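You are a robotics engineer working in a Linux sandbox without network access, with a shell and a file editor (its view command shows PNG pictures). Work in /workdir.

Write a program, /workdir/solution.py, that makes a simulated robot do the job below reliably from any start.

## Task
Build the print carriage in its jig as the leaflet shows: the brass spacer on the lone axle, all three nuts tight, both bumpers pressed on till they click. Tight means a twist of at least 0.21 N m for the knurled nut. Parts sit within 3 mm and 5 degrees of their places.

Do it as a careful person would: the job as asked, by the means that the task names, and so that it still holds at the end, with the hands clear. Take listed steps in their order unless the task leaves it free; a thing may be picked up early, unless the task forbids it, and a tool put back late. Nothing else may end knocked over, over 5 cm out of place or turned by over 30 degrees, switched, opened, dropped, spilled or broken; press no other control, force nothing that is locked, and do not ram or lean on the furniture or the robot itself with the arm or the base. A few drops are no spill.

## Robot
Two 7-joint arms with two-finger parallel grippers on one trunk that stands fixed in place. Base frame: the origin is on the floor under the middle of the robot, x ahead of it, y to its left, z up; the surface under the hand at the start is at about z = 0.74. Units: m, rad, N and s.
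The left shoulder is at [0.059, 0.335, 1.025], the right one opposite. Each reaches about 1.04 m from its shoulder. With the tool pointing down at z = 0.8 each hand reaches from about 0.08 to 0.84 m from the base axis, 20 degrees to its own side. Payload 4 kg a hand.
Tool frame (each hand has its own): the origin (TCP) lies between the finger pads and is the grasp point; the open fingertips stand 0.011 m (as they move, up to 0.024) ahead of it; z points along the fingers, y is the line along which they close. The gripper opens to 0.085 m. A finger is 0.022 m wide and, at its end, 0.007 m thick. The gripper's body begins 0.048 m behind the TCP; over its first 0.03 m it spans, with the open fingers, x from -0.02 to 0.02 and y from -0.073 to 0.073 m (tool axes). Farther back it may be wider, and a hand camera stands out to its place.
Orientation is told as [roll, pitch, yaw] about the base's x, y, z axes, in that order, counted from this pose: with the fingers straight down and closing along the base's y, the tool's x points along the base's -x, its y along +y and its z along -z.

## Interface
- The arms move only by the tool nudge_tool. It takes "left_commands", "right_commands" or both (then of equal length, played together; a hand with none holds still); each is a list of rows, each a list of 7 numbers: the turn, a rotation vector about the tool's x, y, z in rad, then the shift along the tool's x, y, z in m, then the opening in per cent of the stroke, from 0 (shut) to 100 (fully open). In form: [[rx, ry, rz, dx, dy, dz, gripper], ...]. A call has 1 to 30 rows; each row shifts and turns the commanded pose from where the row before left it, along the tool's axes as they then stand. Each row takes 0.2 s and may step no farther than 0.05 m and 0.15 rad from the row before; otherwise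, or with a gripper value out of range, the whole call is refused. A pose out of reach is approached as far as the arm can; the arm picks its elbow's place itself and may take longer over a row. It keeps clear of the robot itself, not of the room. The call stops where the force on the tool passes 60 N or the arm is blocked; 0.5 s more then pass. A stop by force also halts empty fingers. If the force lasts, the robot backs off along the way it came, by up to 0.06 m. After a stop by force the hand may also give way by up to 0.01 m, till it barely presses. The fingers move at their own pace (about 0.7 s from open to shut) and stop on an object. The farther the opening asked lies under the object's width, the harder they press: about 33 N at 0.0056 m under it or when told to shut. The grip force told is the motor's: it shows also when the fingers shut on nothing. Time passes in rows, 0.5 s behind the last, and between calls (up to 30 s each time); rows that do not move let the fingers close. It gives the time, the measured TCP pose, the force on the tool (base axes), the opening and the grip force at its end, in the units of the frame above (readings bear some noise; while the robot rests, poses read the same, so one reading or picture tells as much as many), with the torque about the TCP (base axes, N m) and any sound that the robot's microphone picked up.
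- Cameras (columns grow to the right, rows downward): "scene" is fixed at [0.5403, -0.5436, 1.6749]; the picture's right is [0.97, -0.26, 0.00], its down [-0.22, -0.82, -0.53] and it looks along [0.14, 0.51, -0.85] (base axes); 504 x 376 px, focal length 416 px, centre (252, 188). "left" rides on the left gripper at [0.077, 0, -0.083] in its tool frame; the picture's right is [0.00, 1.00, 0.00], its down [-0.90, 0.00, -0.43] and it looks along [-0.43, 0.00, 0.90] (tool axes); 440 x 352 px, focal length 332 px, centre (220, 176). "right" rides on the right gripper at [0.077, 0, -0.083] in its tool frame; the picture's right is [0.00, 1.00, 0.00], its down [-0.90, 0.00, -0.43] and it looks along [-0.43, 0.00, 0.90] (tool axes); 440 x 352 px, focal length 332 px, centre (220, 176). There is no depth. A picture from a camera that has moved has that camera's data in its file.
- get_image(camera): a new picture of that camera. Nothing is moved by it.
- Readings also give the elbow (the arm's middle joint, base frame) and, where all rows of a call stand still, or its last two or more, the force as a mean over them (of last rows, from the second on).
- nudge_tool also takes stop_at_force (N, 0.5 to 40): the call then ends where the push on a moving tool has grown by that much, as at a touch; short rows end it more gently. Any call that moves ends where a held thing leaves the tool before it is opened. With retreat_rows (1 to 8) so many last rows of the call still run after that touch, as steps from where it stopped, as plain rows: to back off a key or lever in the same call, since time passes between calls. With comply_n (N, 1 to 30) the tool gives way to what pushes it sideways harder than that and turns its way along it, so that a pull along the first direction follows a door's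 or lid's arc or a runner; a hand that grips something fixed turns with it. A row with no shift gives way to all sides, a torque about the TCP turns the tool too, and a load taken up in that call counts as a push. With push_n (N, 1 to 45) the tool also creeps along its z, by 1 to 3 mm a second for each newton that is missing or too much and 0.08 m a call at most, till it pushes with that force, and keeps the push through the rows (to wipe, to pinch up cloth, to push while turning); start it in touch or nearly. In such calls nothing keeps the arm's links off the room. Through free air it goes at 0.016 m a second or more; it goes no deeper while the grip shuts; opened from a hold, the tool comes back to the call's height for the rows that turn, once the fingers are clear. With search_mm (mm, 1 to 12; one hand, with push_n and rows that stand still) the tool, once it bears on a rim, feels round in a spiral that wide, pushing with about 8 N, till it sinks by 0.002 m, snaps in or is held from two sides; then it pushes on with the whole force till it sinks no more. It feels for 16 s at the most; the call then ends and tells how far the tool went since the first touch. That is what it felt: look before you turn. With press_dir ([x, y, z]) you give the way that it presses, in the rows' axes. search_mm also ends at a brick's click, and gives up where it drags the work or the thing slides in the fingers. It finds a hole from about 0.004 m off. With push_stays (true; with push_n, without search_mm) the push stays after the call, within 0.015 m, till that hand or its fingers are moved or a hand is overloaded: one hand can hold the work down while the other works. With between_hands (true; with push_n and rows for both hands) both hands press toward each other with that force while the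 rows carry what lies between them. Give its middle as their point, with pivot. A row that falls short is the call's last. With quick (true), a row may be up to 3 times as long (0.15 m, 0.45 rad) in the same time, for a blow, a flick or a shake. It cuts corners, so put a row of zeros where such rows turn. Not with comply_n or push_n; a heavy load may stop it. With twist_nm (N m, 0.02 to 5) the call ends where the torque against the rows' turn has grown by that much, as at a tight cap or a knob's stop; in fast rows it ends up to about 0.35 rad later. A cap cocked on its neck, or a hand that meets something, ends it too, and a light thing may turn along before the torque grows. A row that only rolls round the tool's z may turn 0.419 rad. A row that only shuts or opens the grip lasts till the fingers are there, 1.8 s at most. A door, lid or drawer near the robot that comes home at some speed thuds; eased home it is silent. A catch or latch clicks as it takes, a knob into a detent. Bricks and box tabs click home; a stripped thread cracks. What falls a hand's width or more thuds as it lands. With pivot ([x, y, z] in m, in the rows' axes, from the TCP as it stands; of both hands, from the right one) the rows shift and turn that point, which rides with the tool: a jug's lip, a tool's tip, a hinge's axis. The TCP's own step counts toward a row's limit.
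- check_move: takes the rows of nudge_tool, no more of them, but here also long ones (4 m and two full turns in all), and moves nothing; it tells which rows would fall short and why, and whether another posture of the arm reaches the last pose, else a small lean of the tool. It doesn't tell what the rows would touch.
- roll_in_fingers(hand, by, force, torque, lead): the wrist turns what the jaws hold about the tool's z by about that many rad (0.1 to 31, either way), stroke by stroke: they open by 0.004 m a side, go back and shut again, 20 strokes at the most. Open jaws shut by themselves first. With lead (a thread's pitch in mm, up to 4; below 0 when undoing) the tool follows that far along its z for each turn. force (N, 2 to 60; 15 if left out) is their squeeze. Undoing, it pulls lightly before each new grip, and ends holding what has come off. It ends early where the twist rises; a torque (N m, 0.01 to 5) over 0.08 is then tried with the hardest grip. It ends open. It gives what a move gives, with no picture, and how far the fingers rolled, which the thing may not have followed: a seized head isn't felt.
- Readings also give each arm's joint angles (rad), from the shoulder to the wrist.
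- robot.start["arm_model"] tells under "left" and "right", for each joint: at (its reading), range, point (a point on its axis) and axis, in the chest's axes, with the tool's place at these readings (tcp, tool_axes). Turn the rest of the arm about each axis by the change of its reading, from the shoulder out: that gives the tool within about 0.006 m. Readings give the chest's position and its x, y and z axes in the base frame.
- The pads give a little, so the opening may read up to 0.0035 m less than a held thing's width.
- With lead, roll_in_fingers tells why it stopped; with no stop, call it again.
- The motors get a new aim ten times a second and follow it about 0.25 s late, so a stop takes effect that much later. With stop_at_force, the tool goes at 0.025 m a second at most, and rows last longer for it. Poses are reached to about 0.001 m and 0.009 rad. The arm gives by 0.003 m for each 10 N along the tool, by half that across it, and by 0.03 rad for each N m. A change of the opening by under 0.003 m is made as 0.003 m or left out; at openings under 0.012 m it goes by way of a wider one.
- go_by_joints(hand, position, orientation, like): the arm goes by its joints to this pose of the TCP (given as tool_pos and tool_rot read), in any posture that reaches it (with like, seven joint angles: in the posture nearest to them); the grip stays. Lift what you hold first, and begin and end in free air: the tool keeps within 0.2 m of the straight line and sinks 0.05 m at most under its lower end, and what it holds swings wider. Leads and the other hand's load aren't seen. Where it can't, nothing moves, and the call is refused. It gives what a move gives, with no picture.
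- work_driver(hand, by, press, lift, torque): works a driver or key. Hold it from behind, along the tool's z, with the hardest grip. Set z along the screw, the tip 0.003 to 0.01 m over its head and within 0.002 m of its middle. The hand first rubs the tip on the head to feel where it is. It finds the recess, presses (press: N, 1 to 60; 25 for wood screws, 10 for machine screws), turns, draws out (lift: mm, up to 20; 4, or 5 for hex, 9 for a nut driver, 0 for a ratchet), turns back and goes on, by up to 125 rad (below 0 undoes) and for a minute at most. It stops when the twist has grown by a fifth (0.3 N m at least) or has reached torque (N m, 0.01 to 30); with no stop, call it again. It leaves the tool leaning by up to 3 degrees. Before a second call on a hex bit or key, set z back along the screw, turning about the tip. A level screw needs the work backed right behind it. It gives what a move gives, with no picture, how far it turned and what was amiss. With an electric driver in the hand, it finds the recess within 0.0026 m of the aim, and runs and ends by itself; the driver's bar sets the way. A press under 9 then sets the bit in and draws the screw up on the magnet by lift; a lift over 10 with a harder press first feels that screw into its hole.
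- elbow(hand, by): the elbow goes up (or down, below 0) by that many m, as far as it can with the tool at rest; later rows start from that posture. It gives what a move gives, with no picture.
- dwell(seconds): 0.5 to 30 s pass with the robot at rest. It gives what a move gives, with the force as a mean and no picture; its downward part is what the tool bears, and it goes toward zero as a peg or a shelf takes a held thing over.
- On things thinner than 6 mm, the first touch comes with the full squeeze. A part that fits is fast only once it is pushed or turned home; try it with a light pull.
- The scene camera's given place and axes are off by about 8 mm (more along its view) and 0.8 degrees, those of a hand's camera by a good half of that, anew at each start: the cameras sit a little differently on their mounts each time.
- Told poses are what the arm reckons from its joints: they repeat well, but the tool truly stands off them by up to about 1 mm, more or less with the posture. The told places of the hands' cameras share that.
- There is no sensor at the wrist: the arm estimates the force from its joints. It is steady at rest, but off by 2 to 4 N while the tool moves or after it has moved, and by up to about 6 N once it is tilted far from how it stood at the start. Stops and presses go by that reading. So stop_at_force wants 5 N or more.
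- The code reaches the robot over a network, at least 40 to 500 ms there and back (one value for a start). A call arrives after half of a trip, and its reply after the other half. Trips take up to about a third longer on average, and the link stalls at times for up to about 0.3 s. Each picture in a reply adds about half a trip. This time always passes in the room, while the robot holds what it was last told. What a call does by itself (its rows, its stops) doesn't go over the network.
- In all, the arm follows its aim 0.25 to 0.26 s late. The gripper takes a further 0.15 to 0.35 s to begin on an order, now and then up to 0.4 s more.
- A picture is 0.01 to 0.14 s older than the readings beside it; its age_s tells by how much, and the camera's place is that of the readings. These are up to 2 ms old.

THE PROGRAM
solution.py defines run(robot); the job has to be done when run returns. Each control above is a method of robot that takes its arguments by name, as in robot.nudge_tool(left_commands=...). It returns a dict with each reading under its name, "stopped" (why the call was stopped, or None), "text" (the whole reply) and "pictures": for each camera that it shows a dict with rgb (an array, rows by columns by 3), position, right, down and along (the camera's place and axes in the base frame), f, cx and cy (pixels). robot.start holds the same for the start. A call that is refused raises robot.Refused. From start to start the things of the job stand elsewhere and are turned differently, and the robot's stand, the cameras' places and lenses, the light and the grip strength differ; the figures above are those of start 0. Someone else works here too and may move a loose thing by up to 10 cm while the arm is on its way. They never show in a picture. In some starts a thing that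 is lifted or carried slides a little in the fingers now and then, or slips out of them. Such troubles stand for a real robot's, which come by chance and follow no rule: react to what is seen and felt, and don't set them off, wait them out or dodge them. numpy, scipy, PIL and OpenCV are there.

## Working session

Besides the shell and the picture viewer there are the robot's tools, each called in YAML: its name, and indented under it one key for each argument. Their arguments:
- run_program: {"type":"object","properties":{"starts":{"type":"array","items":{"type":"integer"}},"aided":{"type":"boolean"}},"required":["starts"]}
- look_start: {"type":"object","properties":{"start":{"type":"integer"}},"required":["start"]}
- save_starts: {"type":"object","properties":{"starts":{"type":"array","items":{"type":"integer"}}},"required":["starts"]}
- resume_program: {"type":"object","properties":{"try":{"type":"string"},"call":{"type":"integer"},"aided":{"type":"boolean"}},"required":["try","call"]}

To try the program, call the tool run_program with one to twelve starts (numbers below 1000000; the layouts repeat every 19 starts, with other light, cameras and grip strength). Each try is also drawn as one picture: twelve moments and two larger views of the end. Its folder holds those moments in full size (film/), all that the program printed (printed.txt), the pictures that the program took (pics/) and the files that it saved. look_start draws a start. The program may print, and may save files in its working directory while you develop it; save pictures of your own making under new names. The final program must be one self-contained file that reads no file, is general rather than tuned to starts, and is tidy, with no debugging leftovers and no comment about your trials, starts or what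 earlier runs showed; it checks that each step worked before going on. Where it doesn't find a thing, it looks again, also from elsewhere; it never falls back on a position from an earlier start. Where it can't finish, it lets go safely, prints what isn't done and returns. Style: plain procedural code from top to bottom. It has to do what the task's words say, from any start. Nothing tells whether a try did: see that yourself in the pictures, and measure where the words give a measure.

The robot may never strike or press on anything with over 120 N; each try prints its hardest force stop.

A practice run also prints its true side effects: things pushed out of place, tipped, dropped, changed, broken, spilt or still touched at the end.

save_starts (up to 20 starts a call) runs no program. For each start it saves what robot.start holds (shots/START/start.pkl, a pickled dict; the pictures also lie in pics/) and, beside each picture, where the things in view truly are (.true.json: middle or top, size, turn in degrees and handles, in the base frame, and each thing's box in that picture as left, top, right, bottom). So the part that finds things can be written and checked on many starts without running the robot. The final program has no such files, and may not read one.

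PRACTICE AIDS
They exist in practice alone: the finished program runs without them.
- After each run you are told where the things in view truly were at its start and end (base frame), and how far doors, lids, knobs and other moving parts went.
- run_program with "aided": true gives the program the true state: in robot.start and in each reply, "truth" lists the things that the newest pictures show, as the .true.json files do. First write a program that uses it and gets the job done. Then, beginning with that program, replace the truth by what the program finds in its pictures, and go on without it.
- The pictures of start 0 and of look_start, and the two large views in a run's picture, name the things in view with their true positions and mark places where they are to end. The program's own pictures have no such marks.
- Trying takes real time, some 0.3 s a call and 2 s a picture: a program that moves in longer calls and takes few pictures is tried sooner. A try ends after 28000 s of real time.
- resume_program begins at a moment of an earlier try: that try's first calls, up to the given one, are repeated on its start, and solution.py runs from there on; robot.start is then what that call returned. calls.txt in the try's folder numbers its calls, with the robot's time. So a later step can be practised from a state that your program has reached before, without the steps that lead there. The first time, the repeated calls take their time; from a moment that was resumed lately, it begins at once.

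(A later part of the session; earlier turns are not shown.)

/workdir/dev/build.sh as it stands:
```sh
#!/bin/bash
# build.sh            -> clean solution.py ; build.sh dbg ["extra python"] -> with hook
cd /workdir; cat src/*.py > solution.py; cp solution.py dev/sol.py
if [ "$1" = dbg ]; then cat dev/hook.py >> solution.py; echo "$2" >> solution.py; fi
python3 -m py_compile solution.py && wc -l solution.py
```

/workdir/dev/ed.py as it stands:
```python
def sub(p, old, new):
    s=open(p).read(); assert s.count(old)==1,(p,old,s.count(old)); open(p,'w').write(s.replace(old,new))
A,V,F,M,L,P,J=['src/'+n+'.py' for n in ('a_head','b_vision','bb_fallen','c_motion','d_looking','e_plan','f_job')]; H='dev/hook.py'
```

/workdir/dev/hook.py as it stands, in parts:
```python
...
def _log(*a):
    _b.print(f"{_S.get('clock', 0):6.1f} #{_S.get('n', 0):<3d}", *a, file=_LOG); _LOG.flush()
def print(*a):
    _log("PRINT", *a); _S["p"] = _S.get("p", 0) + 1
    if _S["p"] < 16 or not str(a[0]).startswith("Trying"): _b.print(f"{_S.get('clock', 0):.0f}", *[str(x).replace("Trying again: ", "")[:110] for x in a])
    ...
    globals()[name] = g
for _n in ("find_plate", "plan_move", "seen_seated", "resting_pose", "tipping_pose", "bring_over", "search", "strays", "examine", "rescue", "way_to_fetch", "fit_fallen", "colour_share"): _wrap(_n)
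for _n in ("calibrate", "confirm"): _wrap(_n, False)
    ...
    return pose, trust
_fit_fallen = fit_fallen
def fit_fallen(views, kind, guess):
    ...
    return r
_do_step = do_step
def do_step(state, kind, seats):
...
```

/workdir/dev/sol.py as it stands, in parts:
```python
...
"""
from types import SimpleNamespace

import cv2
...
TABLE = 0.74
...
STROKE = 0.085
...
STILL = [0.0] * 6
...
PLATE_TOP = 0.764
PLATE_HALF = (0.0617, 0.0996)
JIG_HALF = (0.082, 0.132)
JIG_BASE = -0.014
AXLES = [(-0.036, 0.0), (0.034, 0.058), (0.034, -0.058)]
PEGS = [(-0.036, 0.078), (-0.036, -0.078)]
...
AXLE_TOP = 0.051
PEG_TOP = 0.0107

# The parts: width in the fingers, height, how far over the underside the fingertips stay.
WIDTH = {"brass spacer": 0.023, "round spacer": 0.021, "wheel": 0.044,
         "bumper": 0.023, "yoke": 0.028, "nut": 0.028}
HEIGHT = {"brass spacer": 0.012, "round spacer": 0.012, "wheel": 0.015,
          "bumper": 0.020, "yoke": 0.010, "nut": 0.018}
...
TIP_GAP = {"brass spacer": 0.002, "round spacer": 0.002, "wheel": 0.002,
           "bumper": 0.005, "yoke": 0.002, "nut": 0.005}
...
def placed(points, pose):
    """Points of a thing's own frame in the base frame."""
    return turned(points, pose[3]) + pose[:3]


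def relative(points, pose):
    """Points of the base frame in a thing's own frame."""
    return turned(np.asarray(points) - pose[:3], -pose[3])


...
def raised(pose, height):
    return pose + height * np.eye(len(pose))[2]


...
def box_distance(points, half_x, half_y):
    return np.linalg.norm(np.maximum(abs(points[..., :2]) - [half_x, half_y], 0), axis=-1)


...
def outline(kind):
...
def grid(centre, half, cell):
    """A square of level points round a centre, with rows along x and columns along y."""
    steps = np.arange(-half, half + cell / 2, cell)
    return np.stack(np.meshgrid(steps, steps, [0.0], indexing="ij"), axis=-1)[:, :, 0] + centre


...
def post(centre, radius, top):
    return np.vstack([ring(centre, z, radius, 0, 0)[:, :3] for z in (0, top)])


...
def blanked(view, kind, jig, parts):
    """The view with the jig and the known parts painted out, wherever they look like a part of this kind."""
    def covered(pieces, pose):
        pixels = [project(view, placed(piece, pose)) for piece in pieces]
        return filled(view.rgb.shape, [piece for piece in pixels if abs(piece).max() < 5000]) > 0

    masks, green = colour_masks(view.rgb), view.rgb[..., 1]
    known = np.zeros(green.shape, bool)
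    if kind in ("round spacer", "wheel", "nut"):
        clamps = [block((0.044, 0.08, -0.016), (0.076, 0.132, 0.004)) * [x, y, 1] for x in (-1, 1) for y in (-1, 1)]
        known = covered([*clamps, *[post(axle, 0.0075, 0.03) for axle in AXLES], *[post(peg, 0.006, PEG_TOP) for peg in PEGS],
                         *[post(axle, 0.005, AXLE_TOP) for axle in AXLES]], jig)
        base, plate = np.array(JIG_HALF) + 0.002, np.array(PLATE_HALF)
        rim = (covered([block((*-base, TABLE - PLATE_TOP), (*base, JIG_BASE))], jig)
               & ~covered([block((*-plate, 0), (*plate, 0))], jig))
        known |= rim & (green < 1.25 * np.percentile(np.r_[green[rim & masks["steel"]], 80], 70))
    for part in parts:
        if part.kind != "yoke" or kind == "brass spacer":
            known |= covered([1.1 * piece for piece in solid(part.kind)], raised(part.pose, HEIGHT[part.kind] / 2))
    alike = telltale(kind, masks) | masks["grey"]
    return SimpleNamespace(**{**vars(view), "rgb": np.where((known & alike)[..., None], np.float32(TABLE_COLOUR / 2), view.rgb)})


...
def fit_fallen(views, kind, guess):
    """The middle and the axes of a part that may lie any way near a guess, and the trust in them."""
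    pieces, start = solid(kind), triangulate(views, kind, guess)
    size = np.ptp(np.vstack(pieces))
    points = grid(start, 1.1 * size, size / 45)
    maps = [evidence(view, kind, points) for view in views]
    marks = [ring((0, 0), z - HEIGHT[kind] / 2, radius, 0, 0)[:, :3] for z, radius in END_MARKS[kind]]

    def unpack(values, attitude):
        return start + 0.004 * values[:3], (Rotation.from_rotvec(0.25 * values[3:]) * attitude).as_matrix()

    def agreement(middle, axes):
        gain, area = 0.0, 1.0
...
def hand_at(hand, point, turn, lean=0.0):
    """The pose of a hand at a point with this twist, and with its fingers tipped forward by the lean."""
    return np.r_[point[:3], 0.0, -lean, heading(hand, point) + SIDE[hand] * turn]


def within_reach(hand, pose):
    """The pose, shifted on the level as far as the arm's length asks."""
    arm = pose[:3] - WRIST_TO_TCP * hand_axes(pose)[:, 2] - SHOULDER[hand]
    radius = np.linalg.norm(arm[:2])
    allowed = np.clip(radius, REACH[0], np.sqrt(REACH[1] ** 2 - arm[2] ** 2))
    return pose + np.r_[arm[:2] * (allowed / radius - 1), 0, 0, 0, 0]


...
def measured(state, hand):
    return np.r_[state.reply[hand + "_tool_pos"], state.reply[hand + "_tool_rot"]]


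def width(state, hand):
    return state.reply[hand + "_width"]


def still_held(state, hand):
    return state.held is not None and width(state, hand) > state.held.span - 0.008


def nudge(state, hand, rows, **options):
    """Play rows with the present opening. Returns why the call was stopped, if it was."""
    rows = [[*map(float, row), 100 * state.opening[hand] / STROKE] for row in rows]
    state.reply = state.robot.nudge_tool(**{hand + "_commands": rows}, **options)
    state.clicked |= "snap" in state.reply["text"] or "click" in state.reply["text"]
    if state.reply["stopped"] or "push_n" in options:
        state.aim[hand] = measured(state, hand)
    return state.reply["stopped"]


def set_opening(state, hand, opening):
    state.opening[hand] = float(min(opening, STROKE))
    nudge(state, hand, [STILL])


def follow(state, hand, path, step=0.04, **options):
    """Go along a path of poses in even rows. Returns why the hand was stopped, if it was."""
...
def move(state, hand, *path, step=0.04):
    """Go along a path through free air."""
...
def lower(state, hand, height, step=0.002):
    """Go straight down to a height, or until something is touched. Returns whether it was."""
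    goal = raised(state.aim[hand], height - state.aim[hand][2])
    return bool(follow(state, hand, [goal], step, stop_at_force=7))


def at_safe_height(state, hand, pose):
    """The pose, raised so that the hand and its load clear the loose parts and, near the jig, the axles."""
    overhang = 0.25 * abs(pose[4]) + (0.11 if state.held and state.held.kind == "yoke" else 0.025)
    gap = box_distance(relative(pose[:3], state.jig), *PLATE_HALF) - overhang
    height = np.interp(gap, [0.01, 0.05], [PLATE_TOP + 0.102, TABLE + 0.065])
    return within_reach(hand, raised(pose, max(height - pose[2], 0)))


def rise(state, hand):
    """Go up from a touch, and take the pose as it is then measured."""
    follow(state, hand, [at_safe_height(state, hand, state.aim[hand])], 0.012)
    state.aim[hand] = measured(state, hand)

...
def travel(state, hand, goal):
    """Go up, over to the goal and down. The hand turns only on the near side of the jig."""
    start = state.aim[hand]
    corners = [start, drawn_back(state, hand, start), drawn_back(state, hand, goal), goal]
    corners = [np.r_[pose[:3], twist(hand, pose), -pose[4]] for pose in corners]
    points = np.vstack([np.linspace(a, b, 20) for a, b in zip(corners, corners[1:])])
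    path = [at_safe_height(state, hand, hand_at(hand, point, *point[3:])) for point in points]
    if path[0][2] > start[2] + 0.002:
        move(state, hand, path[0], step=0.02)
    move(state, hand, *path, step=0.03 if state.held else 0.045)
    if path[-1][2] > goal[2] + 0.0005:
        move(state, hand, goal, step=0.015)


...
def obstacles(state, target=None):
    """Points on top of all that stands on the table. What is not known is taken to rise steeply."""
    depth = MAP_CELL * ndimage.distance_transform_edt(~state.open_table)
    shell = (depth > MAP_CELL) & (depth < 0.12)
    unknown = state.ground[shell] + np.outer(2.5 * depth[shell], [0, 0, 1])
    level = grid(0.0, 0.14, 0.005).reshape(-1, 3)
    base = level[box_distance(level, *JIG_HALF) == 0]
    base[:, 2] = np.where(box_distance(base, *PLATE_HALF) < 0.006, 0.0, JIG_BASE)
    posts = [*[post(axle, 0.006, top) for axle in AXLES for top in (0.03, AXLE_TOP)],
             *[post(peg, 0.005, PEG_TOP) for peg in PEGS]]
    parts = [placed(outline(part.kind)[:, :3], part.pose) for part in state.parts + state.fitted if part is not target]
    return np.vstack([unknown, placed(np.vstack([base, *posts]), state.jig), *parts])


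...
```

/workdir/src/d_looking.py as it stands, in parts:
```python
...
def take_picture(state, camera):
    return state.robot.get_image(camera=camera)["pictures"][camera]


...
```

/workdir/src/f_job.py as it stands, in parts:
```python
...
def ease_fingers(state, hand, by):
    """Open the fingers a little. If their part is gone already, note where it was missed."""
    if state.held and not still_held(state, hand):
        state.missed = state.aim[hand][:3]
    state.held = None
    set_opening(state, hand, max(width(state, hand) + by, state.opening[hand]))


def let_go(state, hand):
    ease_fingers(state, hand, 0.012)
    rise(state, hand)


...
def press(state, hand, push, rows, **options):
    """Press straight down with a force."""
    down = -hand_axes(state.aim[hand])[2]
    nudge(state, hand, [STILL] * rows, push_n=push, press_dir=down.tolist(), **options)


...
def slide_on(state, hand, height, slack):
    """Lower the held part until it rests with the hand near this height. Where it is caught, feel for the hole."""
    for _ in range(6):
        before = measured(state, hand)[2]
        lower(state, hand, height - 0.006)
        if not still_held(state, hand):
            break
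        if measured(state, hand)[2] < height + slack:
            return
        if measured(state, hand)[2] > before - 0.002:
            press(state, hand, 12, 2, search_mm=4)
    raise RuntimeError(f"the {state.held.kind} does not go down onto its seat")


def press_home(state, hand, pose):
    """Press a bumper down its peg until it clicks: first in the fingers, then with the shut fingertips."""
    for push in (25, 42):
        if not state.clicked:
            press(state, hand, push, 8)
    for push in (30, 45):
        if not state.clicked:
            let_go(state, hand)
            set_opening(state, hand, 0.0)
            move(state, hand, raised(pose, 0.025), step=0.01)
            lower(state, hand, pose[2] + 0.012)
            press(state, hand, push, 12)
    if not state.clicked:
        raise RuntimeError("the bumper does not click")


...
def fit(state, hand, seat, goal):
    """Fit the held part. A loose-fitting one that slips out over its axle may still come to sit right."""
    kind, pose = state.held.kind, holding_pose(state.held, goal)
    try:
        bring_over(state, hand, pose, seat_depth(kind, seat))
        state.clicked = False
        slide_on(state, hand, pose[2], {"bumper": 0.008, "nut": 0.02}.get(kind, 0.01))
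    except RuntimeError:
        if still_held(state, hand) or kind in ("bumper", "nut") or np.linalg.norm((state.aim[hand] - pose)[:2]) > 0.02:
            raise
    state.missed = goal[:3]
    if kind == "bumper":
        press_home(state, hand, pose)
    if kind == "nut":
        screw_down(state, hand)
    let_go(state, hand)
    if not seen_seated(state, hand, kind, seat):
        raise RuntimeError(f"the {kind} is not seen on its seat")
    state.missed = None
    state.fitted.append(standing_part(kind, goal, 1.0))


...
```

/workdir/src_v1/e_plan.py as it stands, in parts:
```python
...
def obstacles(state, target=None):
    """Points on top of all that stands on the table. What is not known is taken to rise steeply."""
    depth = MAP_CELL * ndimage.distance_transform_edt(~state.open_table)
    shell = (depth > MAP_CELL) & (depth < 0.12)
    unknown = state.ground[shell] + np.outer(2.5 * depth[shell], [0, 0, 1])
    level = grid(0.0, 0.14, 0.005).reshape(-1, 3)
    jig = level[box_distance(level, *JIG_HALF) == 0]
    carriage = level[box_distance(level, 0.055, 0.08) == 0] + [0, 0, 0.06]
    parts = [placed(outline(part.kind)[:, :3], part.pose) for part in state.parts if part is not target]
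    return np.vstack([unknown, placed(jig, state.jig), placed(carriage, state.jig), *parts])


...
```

```bash
cd /workdir
cp -r src src_v2; grep -h "heard" runs/016_start26/log.txt | head -3 | cut -c1-50; python3 - <<'EOF'
import sys; sys.path.insert(0,'dev')
from ed import *
sub(A,"JIG_BASE = -0.014","JIG_BASE = -0.018")
sub(A,"from types import SimpleNamespace\n","import re\nfrom types import SimpleNamespace\n")
# sounds
sub(M,'''    state.clicked |= "snap" in state.reply["text"] or "click" in state.reply["text"]
''','''    for sound in re.findall(r"\\b(snap|click|pop)\\b", "".join(re.findall(r"heard:.*", state.reply["text"]))):
        state.clicked = sound != "pop"
''')
# heights
sub(M,'''def at_safe_height(state, hand, pose):
    """The pose, raised so that the hand and its load clear the loose parts and, near the jig, the axles."""
    overhang = 0.25 * abs(pose[4]) + (0.11 if state.held and state.held.kind == "yoke" else 0.025)
    gap = box_distance(relative(pose[:3], state.jig), *PLATE_HALF) - overhang
    height = np.interp(gap, [0.01, 0.05], [PLATE_TOP + 0.102, TABLE + 0.065])
    return within_reach(hand, raised(pose, max(height - pose[2], 0)))


def rise(state, hand):
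    """Go up from a touch, and take the pose as it is then measured."""
    follow(state, hand, [at_safe_height(state, hand, state.aim[hand])], 0.012)
''','''def jig_points(state):
    """Points on top of the jig, the plate and the parts fitted so far."""
    level = grid(0.0, 0.14, 0.005).reshape(-1, 3)
    base = level[box_distance(level, *JIG_HALF) == 0]
    base[:, 2] = np.where(box_distance(base, *PLATE_HALF) < 0.006, 0.0, JIG_BASE)
    posts = [*[post(axle, 0.006, top) for axle in AXLES for top in (0.03, AXLE_TOP)],
             *[post(peg, 0.005, PEG_TOP) for peg in PEGS]]
    return np.vstack([placed(np.vstack([base, *posts]), state.jig),
                      *[placed(outline(part.kind)[:, :3], part.pose) for part in state.fitted]])


def at_safe_height(state, hand, poses):
    """The poses, raised clear of the loose parts and the jig. A load is carried no higher than it has to be."""
    points, held = jig_points(state), state.held
    for pose in poses:
        overhang = 0.25 * abs(pose[4])
        if held:
            overhang += 0.1 if held.kind == "yoke" else WIDTH[held.kind] / 2 + 0.018
            gaps = np.maximum(np.linalg.norm((points - pose[:3])[:, :2], axis=1) - overhang, 0)
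            height = max(np.max(points[:, 2] + 0.012 - 1.2 * gaps), TABLE + 0.036) + held.offset[2]
        else:
            gap = box_distance(relative(pose[:3], state.jig), *PLATE_HALF) - overhang
            height = np.interp(gap, [0.035, 0.075], [PLATE_TOP + 0.102, TABLE + 0.065])
        yield within_reach(hand, raised(pose, max(height - pose[2], 0)))


def rise(state, hand):
    """Go up from a touch, and take the pose as it is then measured."""
    follow(state, hand, at_safe_height(state, hand, [state.aim[hand]]), 0.012)
''')
sub(M,'''    points = np.vstack([np.linspace(a, b, 20) for a, b in zip(corners, corners[1:])])
    path = [at_safe_height(state, hand, hand_at(hand, point, *point[3:])) for point in points]
''','''    points = np.vstack([np.linspace(a, b, 40) for a, b in zip(corners, corners[1:])])
    path = list(at_safe_height(state, hand, [hand_at(hand, point, *point[3:]) for point in points]))
''')
sub(M,"if path[-1][2] > goal[2] + 0.0005:","if path[-1][2] > goal[2] + 0.001:")
sub(P,'''    level = grid(0.0, 0.14, 0.005).reshape(-1, 3)
    base = level[box_distance(level, *JIG_HALF) == 0]
    base[:, 2] = np.where(box_distance(base, *PLATE_HALF) < 0.006, 0.0, JIG_BASE)
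    posts = [*[post(axle, 0.006, top) for axle in AXLES for top in (0.03, AXLE_TOP)],
             *[post(peg, 0.005, PEG_TOP) for peg in PEGS]]
    parts = [placed(outline(part.kind)[:, :3], part.pose) for part in state.parts + state.fitted if part is not target]
    return np.vstack([unknown, placed(np.vstack([base, *posts]), state.jig), *parts])
''','''    parts = [placed(outline(part.kind)[:, :3], part.pose) for part in state.parts if part is not target]
    return np.vstack([unknown, jig_points(state), *parts])
''')
# fitting
sub(J,'''    for _ in range(6):
        before = measured(state, hand)[2]
        lower(state, hand, height - 0.006)
        if not still_held(state, hand):
            break
        if measured(state, hand)[2] < height + slack:
            return
        if measured(state, hand)[2] > before - 0.002:
            press(state, hand, 12, 2, search_mm=4)
''','''    for _ in range(8):
        before = measured(state, hand)[2]
        lower(state, hand, height - 0.006)
        if not still_held(state, hand):
            break
        resting = measured(state, hand)[2] > before - 0.002
        if measured(state, hand)[2] < height + (slack if resting else 0.0025):
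            return
        if resting:
            press(state, hand, 12, 2, search_mm=4)
''')
sub(J,'''def press_home(state, hand, pose):
    """Press a bumper down its peg until it clicks: first in the fingers, then with the shut fingertips."""
    for push in (25, 42):
        if not state.clicked:
            press(state, hand, push, 8)
    for push in (30, 45):
        if not state.clicked:
            let_go(state, hand)
            set_opening(state, hand, 0.0)
            move(state, hand, raised(pose, 0.025), step=0.01)
            lower(state, hand, pose[2] + 0.012)
            press(state, hand, push, 12)
    if not state.clicked:
        raise RuntimeError("the bumper does not click")
''','''def press_home(state, hand, pose):
    """Press a bumper home with the shut fingertips, which cannot pull it off again as a grip can."""
    top = raised(pose, HEIGHT["bumper"] - TIP_GAP["bumper"])
    ease_fingers(state, hand, 0.012)
    for push in (32, 45, 45):
        follow(state, hand, [raised(state.aim[hand], top[2] + 0.012 - state.aim[hand][2])], 0.008)
        state.aim[hand] = measured(state, hand)
        set_opening(state, hand, 0.0)
        move(state, hand, raised(top, 0.01))
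        lower(state, hand, top[2] - 0.004)
        press(state, hand, push, 12)
        if state.clicked:
            return
    raise RuntimeError("the bumper does not click")
''')
sub(J,'''        slide_on(state, hand, pose[2], {"bumper": 0.008, "nut": 0.02}.get(kind, 0.01))
''','''        slide_on(state, hand, pose[2] + (NUT_TRAVEL if kind == "nut" else 0.0), 0.007 if kind == "bumper" else 0.01)
''')
sub(A,"PEG_TOP = 0.0107\n","PEG_TOP = 0.0107\nNUT_TRAVEL = 0.0073             # from the top of the thread until the nut is tight\n")
# fallen parts
sub(F,'''        known |= rim & (green < 1.25 * np.percentile(np.r_[green[rim & masks["steel"]], 80], 70))
''','''        known |= rim & masks["steel"] & (green < 1.25 * np.percentile(np.r_[green[rim & masks["steel"]], 80], 70))
''')
sub(F,'''        return start + 0.004 * values[:3], (Rotation.from_rotvec(0.25 * values[3:]) * attitude).as_matrix()
''','''        middle, axes = start + 0.004 * values[:3], (Rotation.from_rotvec(0.25 * values[3:]) * attitude).as_matrix()
        return np.r_[middle[:2], max(middle[2], TABLE - min(corners @ axes[2]))], axes
''')
sub(F,'''    size = np.ptp(np.vstack(pieces))
    points = grid(start''','''    corners = np.vstack(pieces)
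    size = np.ptp(corners)
    points = grid(start''')
EOF
dev/build.sh; python3 dev/t_fp.py runs/017_start42/fallen_{1,2,3,12,20}.pkl runs/017_start46/fallen_{1,2,3,4,9}.pkl runs/017_start11/fallen_1.pkl
```

```text
 632.5 #391   . nudge r 8 {'push_n': 42} [0.506, 0
 634.8 #392   . nudge r 1  [0.5056, 0.0089, 0.7896
 678.5 #418   . nudge r 8 {'push_n': 25} [0.5047, 
1374 solution.py
017_start42/fallen_1.pkl nut [0.63  0.198 0.749] tilt 180 trust 0.48 0.7s [('knurled nut', [-0.0, -1.0, 0.0], 180)]
017_start42/fallen_2.pkl nut [0.633 0.2   0.749] tilt 180 trust 0.47 0.6s []
017_start42/fallen_3.pkl nut [0.632 0.2   0.749] tilt 180 trust 0.48 0.7s [('knurled nut', [-0.0, 0.0, 0.0], 180)]
017_start42/fallen_12.pkl nut [0.632 0.191 0.749] tilt 180 trust 0.46 0.7s []
017_start42/fallen_20.pkl nut [0.632 0.189 0.749] tilt 180 trust 0.49 0.6s []
017_start46/fallen_1.pkl bumper [0.532 0.217 0.774] tilt 93 trust 0.85 0.5s [('end bumper', [0.0, 0.0, -2.0], 90)]
017_start46/fallen_2.pkl bumper [0.459 0.219 0.751] tilt 7 trust 0.81 0.5s [('end bumper', [1.0, -0.0, 0.0], 90)]
017_start46/fallen_3.pkl nut [ 0.482 -0.021  0.749] tilt 180 trust 0.53 0.6s [('knurled nut', [0.0, -1.0, 0.0], 180)]
017_start46/fallen_4.pkl nut [ 0.473 -0.03   0.749] tilt 180 trust 0.56 0.6s [('knurled nut', [-0.0, -1.0, 0.0], 180)]
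017_start46/fallen_9.pkl nut [ 0.473 -0.03   0.749] tilt 180 trust 0.54 0.6s [('knurled nut', [1.0, -1.0, 0.0], 180)]
017_start11/fallen_1.pkl nut [ 0.651 -0.071  0.754] tilt 89 trust 0.65 0.6s [('knurled nut', [-1.0, 1.0, -0.0], 90)]
```

```bash
cd /workdir; python3 dev/t_fp.py runs/017_start46/fallen_{1,2}.pkl; grep -v "  \. " runs/017_start46/log.txt | awk '$1>495 && $1<640' | cut -c1-230
```

```text
017_start46/fallen_1.pkl bumper [0.532 0.217 0.774] tilt 93 trust 0.85 0.5s [('end bumper', [0.0, 0.0, -2.0], 90)]
017_start46/fallen_2.pkl bumper [0.459 0.219 0.751] tilt 7 trust 0.81 0.4s [('end bumper', [1.0, -0.0, 0.0], 90)]
 497.4 #288 PRINT Trying again: the left hand was stopped on its way: stopped in row 4 (left hand): the held thing left the tool; the commanded pose is now the measured one.
 499.4 #290 PRINT LOST bumper dt 4.9 d 0.065 rel [-37, 79, 61] [([-22, 9, 36], 90)]
 508.5 #295 STRAYS   bumper -> ([0.532, 0.217, 0.779]) [0.1s]
 518.2 #301 FIT_FALLEN (,,) bumper [0.532, 0.217, 0.779] -> ([0.5321, 0.2174, 0.7743],arr,0.8464) [0.4s]
 518.2 #301   truth end bumper [0.532, 0.217, 0.776] 110.0 90
 518.2 #301 EXAMINE  left bumper [0.532, 0.217, 0.779] -> {kind=bumper pose=[0.5321, 0.2174, 0.7626, -2.8148] trust=0.8464 tilt=1.032} [0.5s]
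 518.2 #301 WAY_TO_FETCH {kind=bumper pose=[0.5321, 0.2174, 0.7626, -2.8148] trust=0.8464 tilt=1.032} arr -> (3.86,left,{kind=bumper lean=-0.44 span=0.023 symmetry=2 turn=0 offset=[0.0038, 0.0, 0.0283] cost=0}) [0.2s]
 534.3 #306 RESTING_POSE  left left -> [0.4605, 0.22, 0.7685, 0.0, 0.44, 0.2925] [0.0s]
 545.3 #311 RESCUE  {kind=bumper pose=[0.5321, 0.2174, 0.7626, -2.8148] trust=0.8464 tilt=1.032} -> None [0.3s]
 552.0 #315 SEARCH  bumper 1 -> None [1.3s]
 552.0 #315 PLAN_MOVE  bumper ((-0.036,0.078,0)) -> {cost=0.0302 part={kind=bumper pose=[0.4569, 0.2189, 0.74, 0.2925] trust=0.5 tilt=None} hand=left grip={kind=bumper lean=0 span=0.023 symmetry=24 turn=0.5236 offset=[0.0, 0.0, 0.
 557.0 #318 PRINT Trying again: the bumper is no longer where it was seen.
 565.9 #324 STRAYS   bumper -> ([0.4587, 0.2185, 0.752]) [0.1s]
 575.7 #330 FIT_FALLEN (,,) bumper [0.4587, 0.2185, 0.752] -> ([0.458, 0.2187, 0.7498],arr,0.8188) [0.5s]
 575.7 #330   truth end bumper [0.458, 0.219, 0.751] 107.0 90
 575.7 #330 EXAMINE  left bumper [0.4587, 0.2185, 0.752] -> {kind=bumper pose=[0.458, 0.2187, 0.74, -2.8661] trust=0.8188 tilt=0.9557} [0.7s]
 575.7 #330 WAY_TO_FETCH {kind=bumper pose=[0.458, 0.2187, 0.74, -2.8661] trust=0.8188 tilt=0.9557} arr -> (0.02223,left,{kind=bumper lean=0 span=0.023 symmetry=2 turn=0 offset=[0.0, 0.0, 0.0259] cost=0}) [0.0s]
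 589.5 #335 TIPPING_POSE  left -> [0.4405, 0.22, 0.7666, 0.0, -0.0, 1.3186] [0.0s]
 615.4 #346 RESCUE  {kind=bumper pose=[0.458, 0.2187, 0.74, -2.8661] trust=0.8188 tilt=0.9557} -> None [0.1s]
 621.4 #350 SEARCH  bumper 1 -> None [1.3s]
 621.4 #350 PLAN_MOVE  bumper ((-0.036,0.078,0)) -> {cost=0.03168 part={kind=bumper pose=[0.4403, 0.219, 0.74, 1.3186] trust=0.5 tilt=None} hand=left grip={kind=bumper lean=0 span=0.023 symmetry=24 turn=0.5236 offset=[0.0, 0.0, 0.
 625.6 #353 CONFIRM -> {kind=bumper pose=[0.4416, 0.2202, 0.74, -0.0001] trust=1 tilt=None} [0.3s]
 628.0 #355 locate bumper d(mm) [-0.2, -0.0, 0.0, -0.0] 0.96
```

View /tmp/m.png

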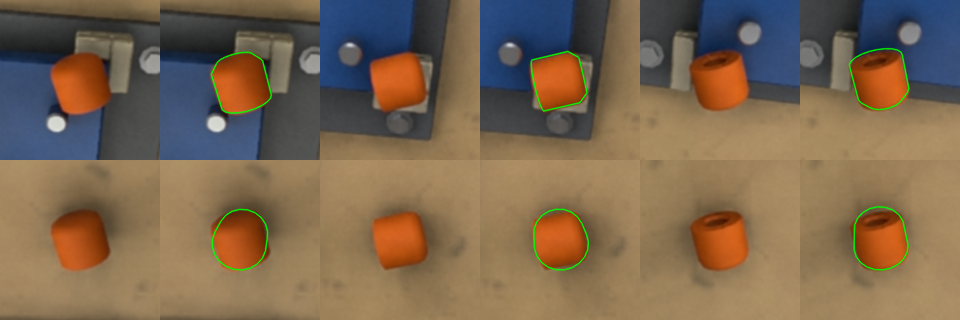

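```bash
cd /workdir; python3 - <<'EOF'
import sys; sys.path.insert(0,'dev')
from ed import *
sub(F,"TABLE - min(corners @ axes[2]))], axes","TABLE - 0.0015 - min(corners @ axes[2]))], axes")
# hook: raw data for offline tuning
s=open(H).read()
a=s.index("_fit_fallen = fit_fallen"); b=s.index("_do_step = do_step")
s=s[:a]+'''_blanked = blanked
def blanked(view, kind, jig, parts):
    _S.setdefault("raw", []).append(view); _S["raw"] = _S["raw"][-3:]; _S["known"] = (jig, list(parts))
    return _blanked(view, kind, jig, parts)
def _pack(vs): return dict(rgb=[v.rgb.astype(np.float16) for v in vs], views=[{k: x for k, x in vars(v).items() if k not in ("rgb", "layers")} for v in vs], known=_S["known"], truth=_S["truth"], n=_S["n"], lost=_S.get("lost"))
_fit_fallen = fit_fallen
def fit_fallen(views, kind, guess):
    r = _fit_fallen(views, kind, guess); _S["f"] = _S.get("f", 0) + 1
    if _S["f"] < 40: _p.dump(dict(**_pack(_S["raw"]), kind=kind, guess=guess, fit=r), open(f"fallen_{_S['f']}.pkl", "wb"))
    _log("  fit", _S["f"], np.round(r[0], 4), f"tilt {np.degrees(np.arccos(r[1][2, 2])):.0f} trust {r[2]:.2f}", [(t["name"][:12], t["centre"], t["yaw"], t["tilt"]) for t in _S["truth"] or [] if np.linalg.norm((np.array(t["centre"]) - r[0])[:2]) < 0.025])
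    return r
_strays = strays
def strays(state, view, kind):
    r = _strays(state, view, kind); _S["s"] = _S.get("s", 0) + 1
    if _S["s"] < 60: _p.dump(dict(**_pack([view]), kind=kind, found=r), open(f"stray_{_S['s']}.pkl", "wb"))
    return r
'''+s[b:]
s=s.replace('"way_to_fetch", "fit_fallen", "colour_share"','"way_to_fetch"')
open(H,'w').write(s)
EOF
cat > dev/x_slip.py <<'EOF'
# injected slips: the fingers open in motion on the last stretch to the seat (or over it)
import zlib as _z
_SLIPS = {"brass spacer": 1, "round spacer": 2, "wheel": 2, "bumper": 2, "yoke": 1, "nut": 2}; _BACK = 5; _AT_SEAT = 0.2
_bring_over = bring_over
def bring_over(state, hand, pose, depth):
    kind = state.held.kind
    if _SLIPS.get(kind, 0) > 0:
        _SLIPS[kind] -= 1
        _S["arm"] = np.random.default_rng(_z.crc32(state.jig.tobytes()) + sum(_SLIPS.values()))
    try: return _bring_over(state, hand, pose, depth)
    finally: _S["arm"] = None
_follow = follow
def follow(state, hand, path, step=0.04, **options):
    _S["level"] = step == 0.03
    return _follow(state, hand, path, step, **options)
_nudge = nudge
def nudge(state, hand, rows, **options):
    if not (_S.get("arm") and _S.get("level") and rows[-1] is STILL): return _nudge(state, hand, rows, **options)
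    rng, _S["arm"] = _S["arm"], None
    if rng.uniform() < _AT_SEAT: rows = rows + [STILL] * 3; k = len(rows) - 1
    else: k = max(len(rows) - 1 - int(rng.integers(1, _BACK + 1)), 0)
    wide = 100 * (width(state, hand) + 0.008) / STROKE
    full = [[*map(float, row), 0.0 if i < k else wide] for i, row in enumerate(rows[:k + 3])][-30:]
    state.robot.nudge_tool(**{hand + "_commands": full})
    state.reply = state.robot.nudge_tool(**{hand + "_commands": [[0, 0, 0, 0, 0, -0.012, wide], [0, 0, 0, 0, 0, -0.012, wide], STILL + [0.0]]})
    state.aim[hand] = measured(state, hand)
    return "injected slip"
_ease = ease_fingers
def ease_fingers(state, hand, by):
    if state.held and not still_held(state, hand):
        kind = state.held.kind; now = measured(state, hand)
        state.opening[hand] = STROKE; _ease(state, hand, by); take_picture(state, "scene"); T = list(_S["truth"] or []); take_picture(state, hand)
        T += [t for t in _S["truth"] or [] if all(t["centre"] != u["centre"] for u in T)]
        known = [p.pose for p in state.parts + state.fitted if p.kind == kind]
        T = [t for t in T if t["name"] == _NAME[kind] and all(np.linalg.norm(np.array(t["centre"]) - raised(p[:3], HEIGHT[kind] / 2)) > 0.009 for p in known)]
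        _S["lost"] = T
        near = [(np.round(1000 * relative(np.array(t["centre"]), state.jig)).astype(int).tolist(), t["tilt"]) for t in T]
        print(f"LOST {kind} at {np.round(1000 * relative(now[:3], state.jig)).astype(int).tolist()} -> {near}")
    else: _ease(state, hand, by)
_NAME = {'nut':'knurled nut','bumper':'end bumper','round spacer':'round wheel spacer','brass spacer':'hex wheel spacer','wheel':'guide wheel','yoke':'wheel yoke'}
def screw_down(state, hand):
    state.reply = state.robot.roll_in_fingers(hand=hand, by=4, lead=1.25, torque=0.38)
    state.aim[hand], state.opening[hand], state.held = measured(state, hand), width(state, hand), None
_seen_seated = seen_seated
def seen_seated(state, hand, kind, seat):
    return _seen_seated(state, hand, kind, (*seat[:2], seat[2] + 0.006) if kind == "nut" else seat)
_search_poses = search_poses
def search_poses(state):
    for k, x in enumerate(_search_poses(state)):
        if k < 10: yield x
_print = print
def print(*a):
    if "injected" in str(a[0]): _log(*a)
    else: _print(*a)
EOF
sed -i 's/^    _log("PRINT", \*a); _S\["p"\] = _S.get("p", 0) + 1$/    _log("PRINT", *a); _S["p"] = _S.get("p", 0) + 1/' dev/hook.py
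dev/build.sh dbg "$(cat dev/x_slip.py)"; python3 dev/t_fall.py runs/014_start{2,14}/data.pkl | cut -c1-110;  python3 dev/t_fp.py runs/017_start42/fallen_{1,2,3}.pkl runs/017_start46/fallen_{1,2,3,4}.pkl
```

```text
1504 solution.py
nut2           n2 g[-2. -0.] err[-1.1  0.  -1.5] tilt 180/180 dir 76/124.0 trust 0.55 2.0s ['-', '-', '-', '-'
bumper1        n2 g[-1.  0.] err[-1.4  0.3 -0.7] tilt 88/90 dir -86/-174.0 trust 0.91 1.7s ['-', '-', '-', '-'
bumper2        n2 g[-1.  0.] err[-0.7 -0.4 -1.5] tilt 180/180 dir -59/135.0 trust 0.96 1.9s ['-', '-', '-', '-
round spacer1  n4 g[1. 0.] err[ 0.7  0.6 -0.6] tilt 95/90 dir -78/7.0 trust 0.58 1.7s ['-', '-', '-', '-']
brass spacer1  n1 g[-0. -0.] err[-0.  -0.4 -1.6] tilt 88/90 dir 85/175.0 trust 0.82 1.8s ['-', '-', '-', '-']
nut1           n6 g[ 3. -2.] err[ 0.9 -0.7 -1. ] tilt 86/90 dir -76/17.0 trust 0.55 1.9s ['-', '-', '-', '-']
bumper1        n1 g[-0.  0.] err[-0.1  0.3 -0.1] tilt 85/90 dir 97/-175.0 trust 0.84 1.8s ['-', '-', '-', '-']
bumper2        n1 g[ 1. -0.] err[ 0.3 -0.2 -1.1] tilt 177/180 dir 163/94.0 trust 0.96 1.7s ['-', '-', '-', '-'
round spacer1  n10 g[-1.  0.] err[-0.9  0.7 -0.6] tilt 85/90 dir 91/-4.0 trust 0.56 1.8s ['-', '-', '-', '-']
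brass spacer1  n1 g[-0. -1.] err[-0.3  0.4 -1.6] tilt 88/90 dir 96/-174.0 trust 0.87 1.8s ['-', '-', '-', '-']
017_start42/fallen_1.pkl nut [0.63  0.199 0.748] tilt 180 trust 0.51 0.8s [('knurled nut', [0.0, -0.0, -1.0], 180)]
017_start42/fallen_2.pkl nut [0.633 0.201 0.748] tilt 180 trust 0.50 0.8s []
017_start42/fallen_3.pkl nut [0.632 0.2   0.748] tilt 180 trust 0.51 0.7s [('knurled nut', [-0.0, 0.0, -1.0], 180)]
017_start46/fallen_1.pkl bumper [0.532 0.217 0.774] tilt 93 trust 0.85 0.5s [('end bumper', [0.0, 0.0, -2.0], 90)]
017_start46/fallen_2.pkl bumper [0.458 0.219 0.75 ] tilt 89 trust 0.82 0.5s [('end bumper', [0.0, -0.0, -1.0], 90)]
017_start46/fallen_3.pkl nut [ 0.482 -0.021  0.748] tilt 180 trust 0.57 0.7s [('knurled nut', [0.0, -1.0, -1.0], 180)]
017_start46/fallen_4.pkl nut [ 0.473 -0.03   0.748] tilt 180 trust 0.59 0.7s [('knurled nut', [0.0, -1.0, -1.0], 180)]
```

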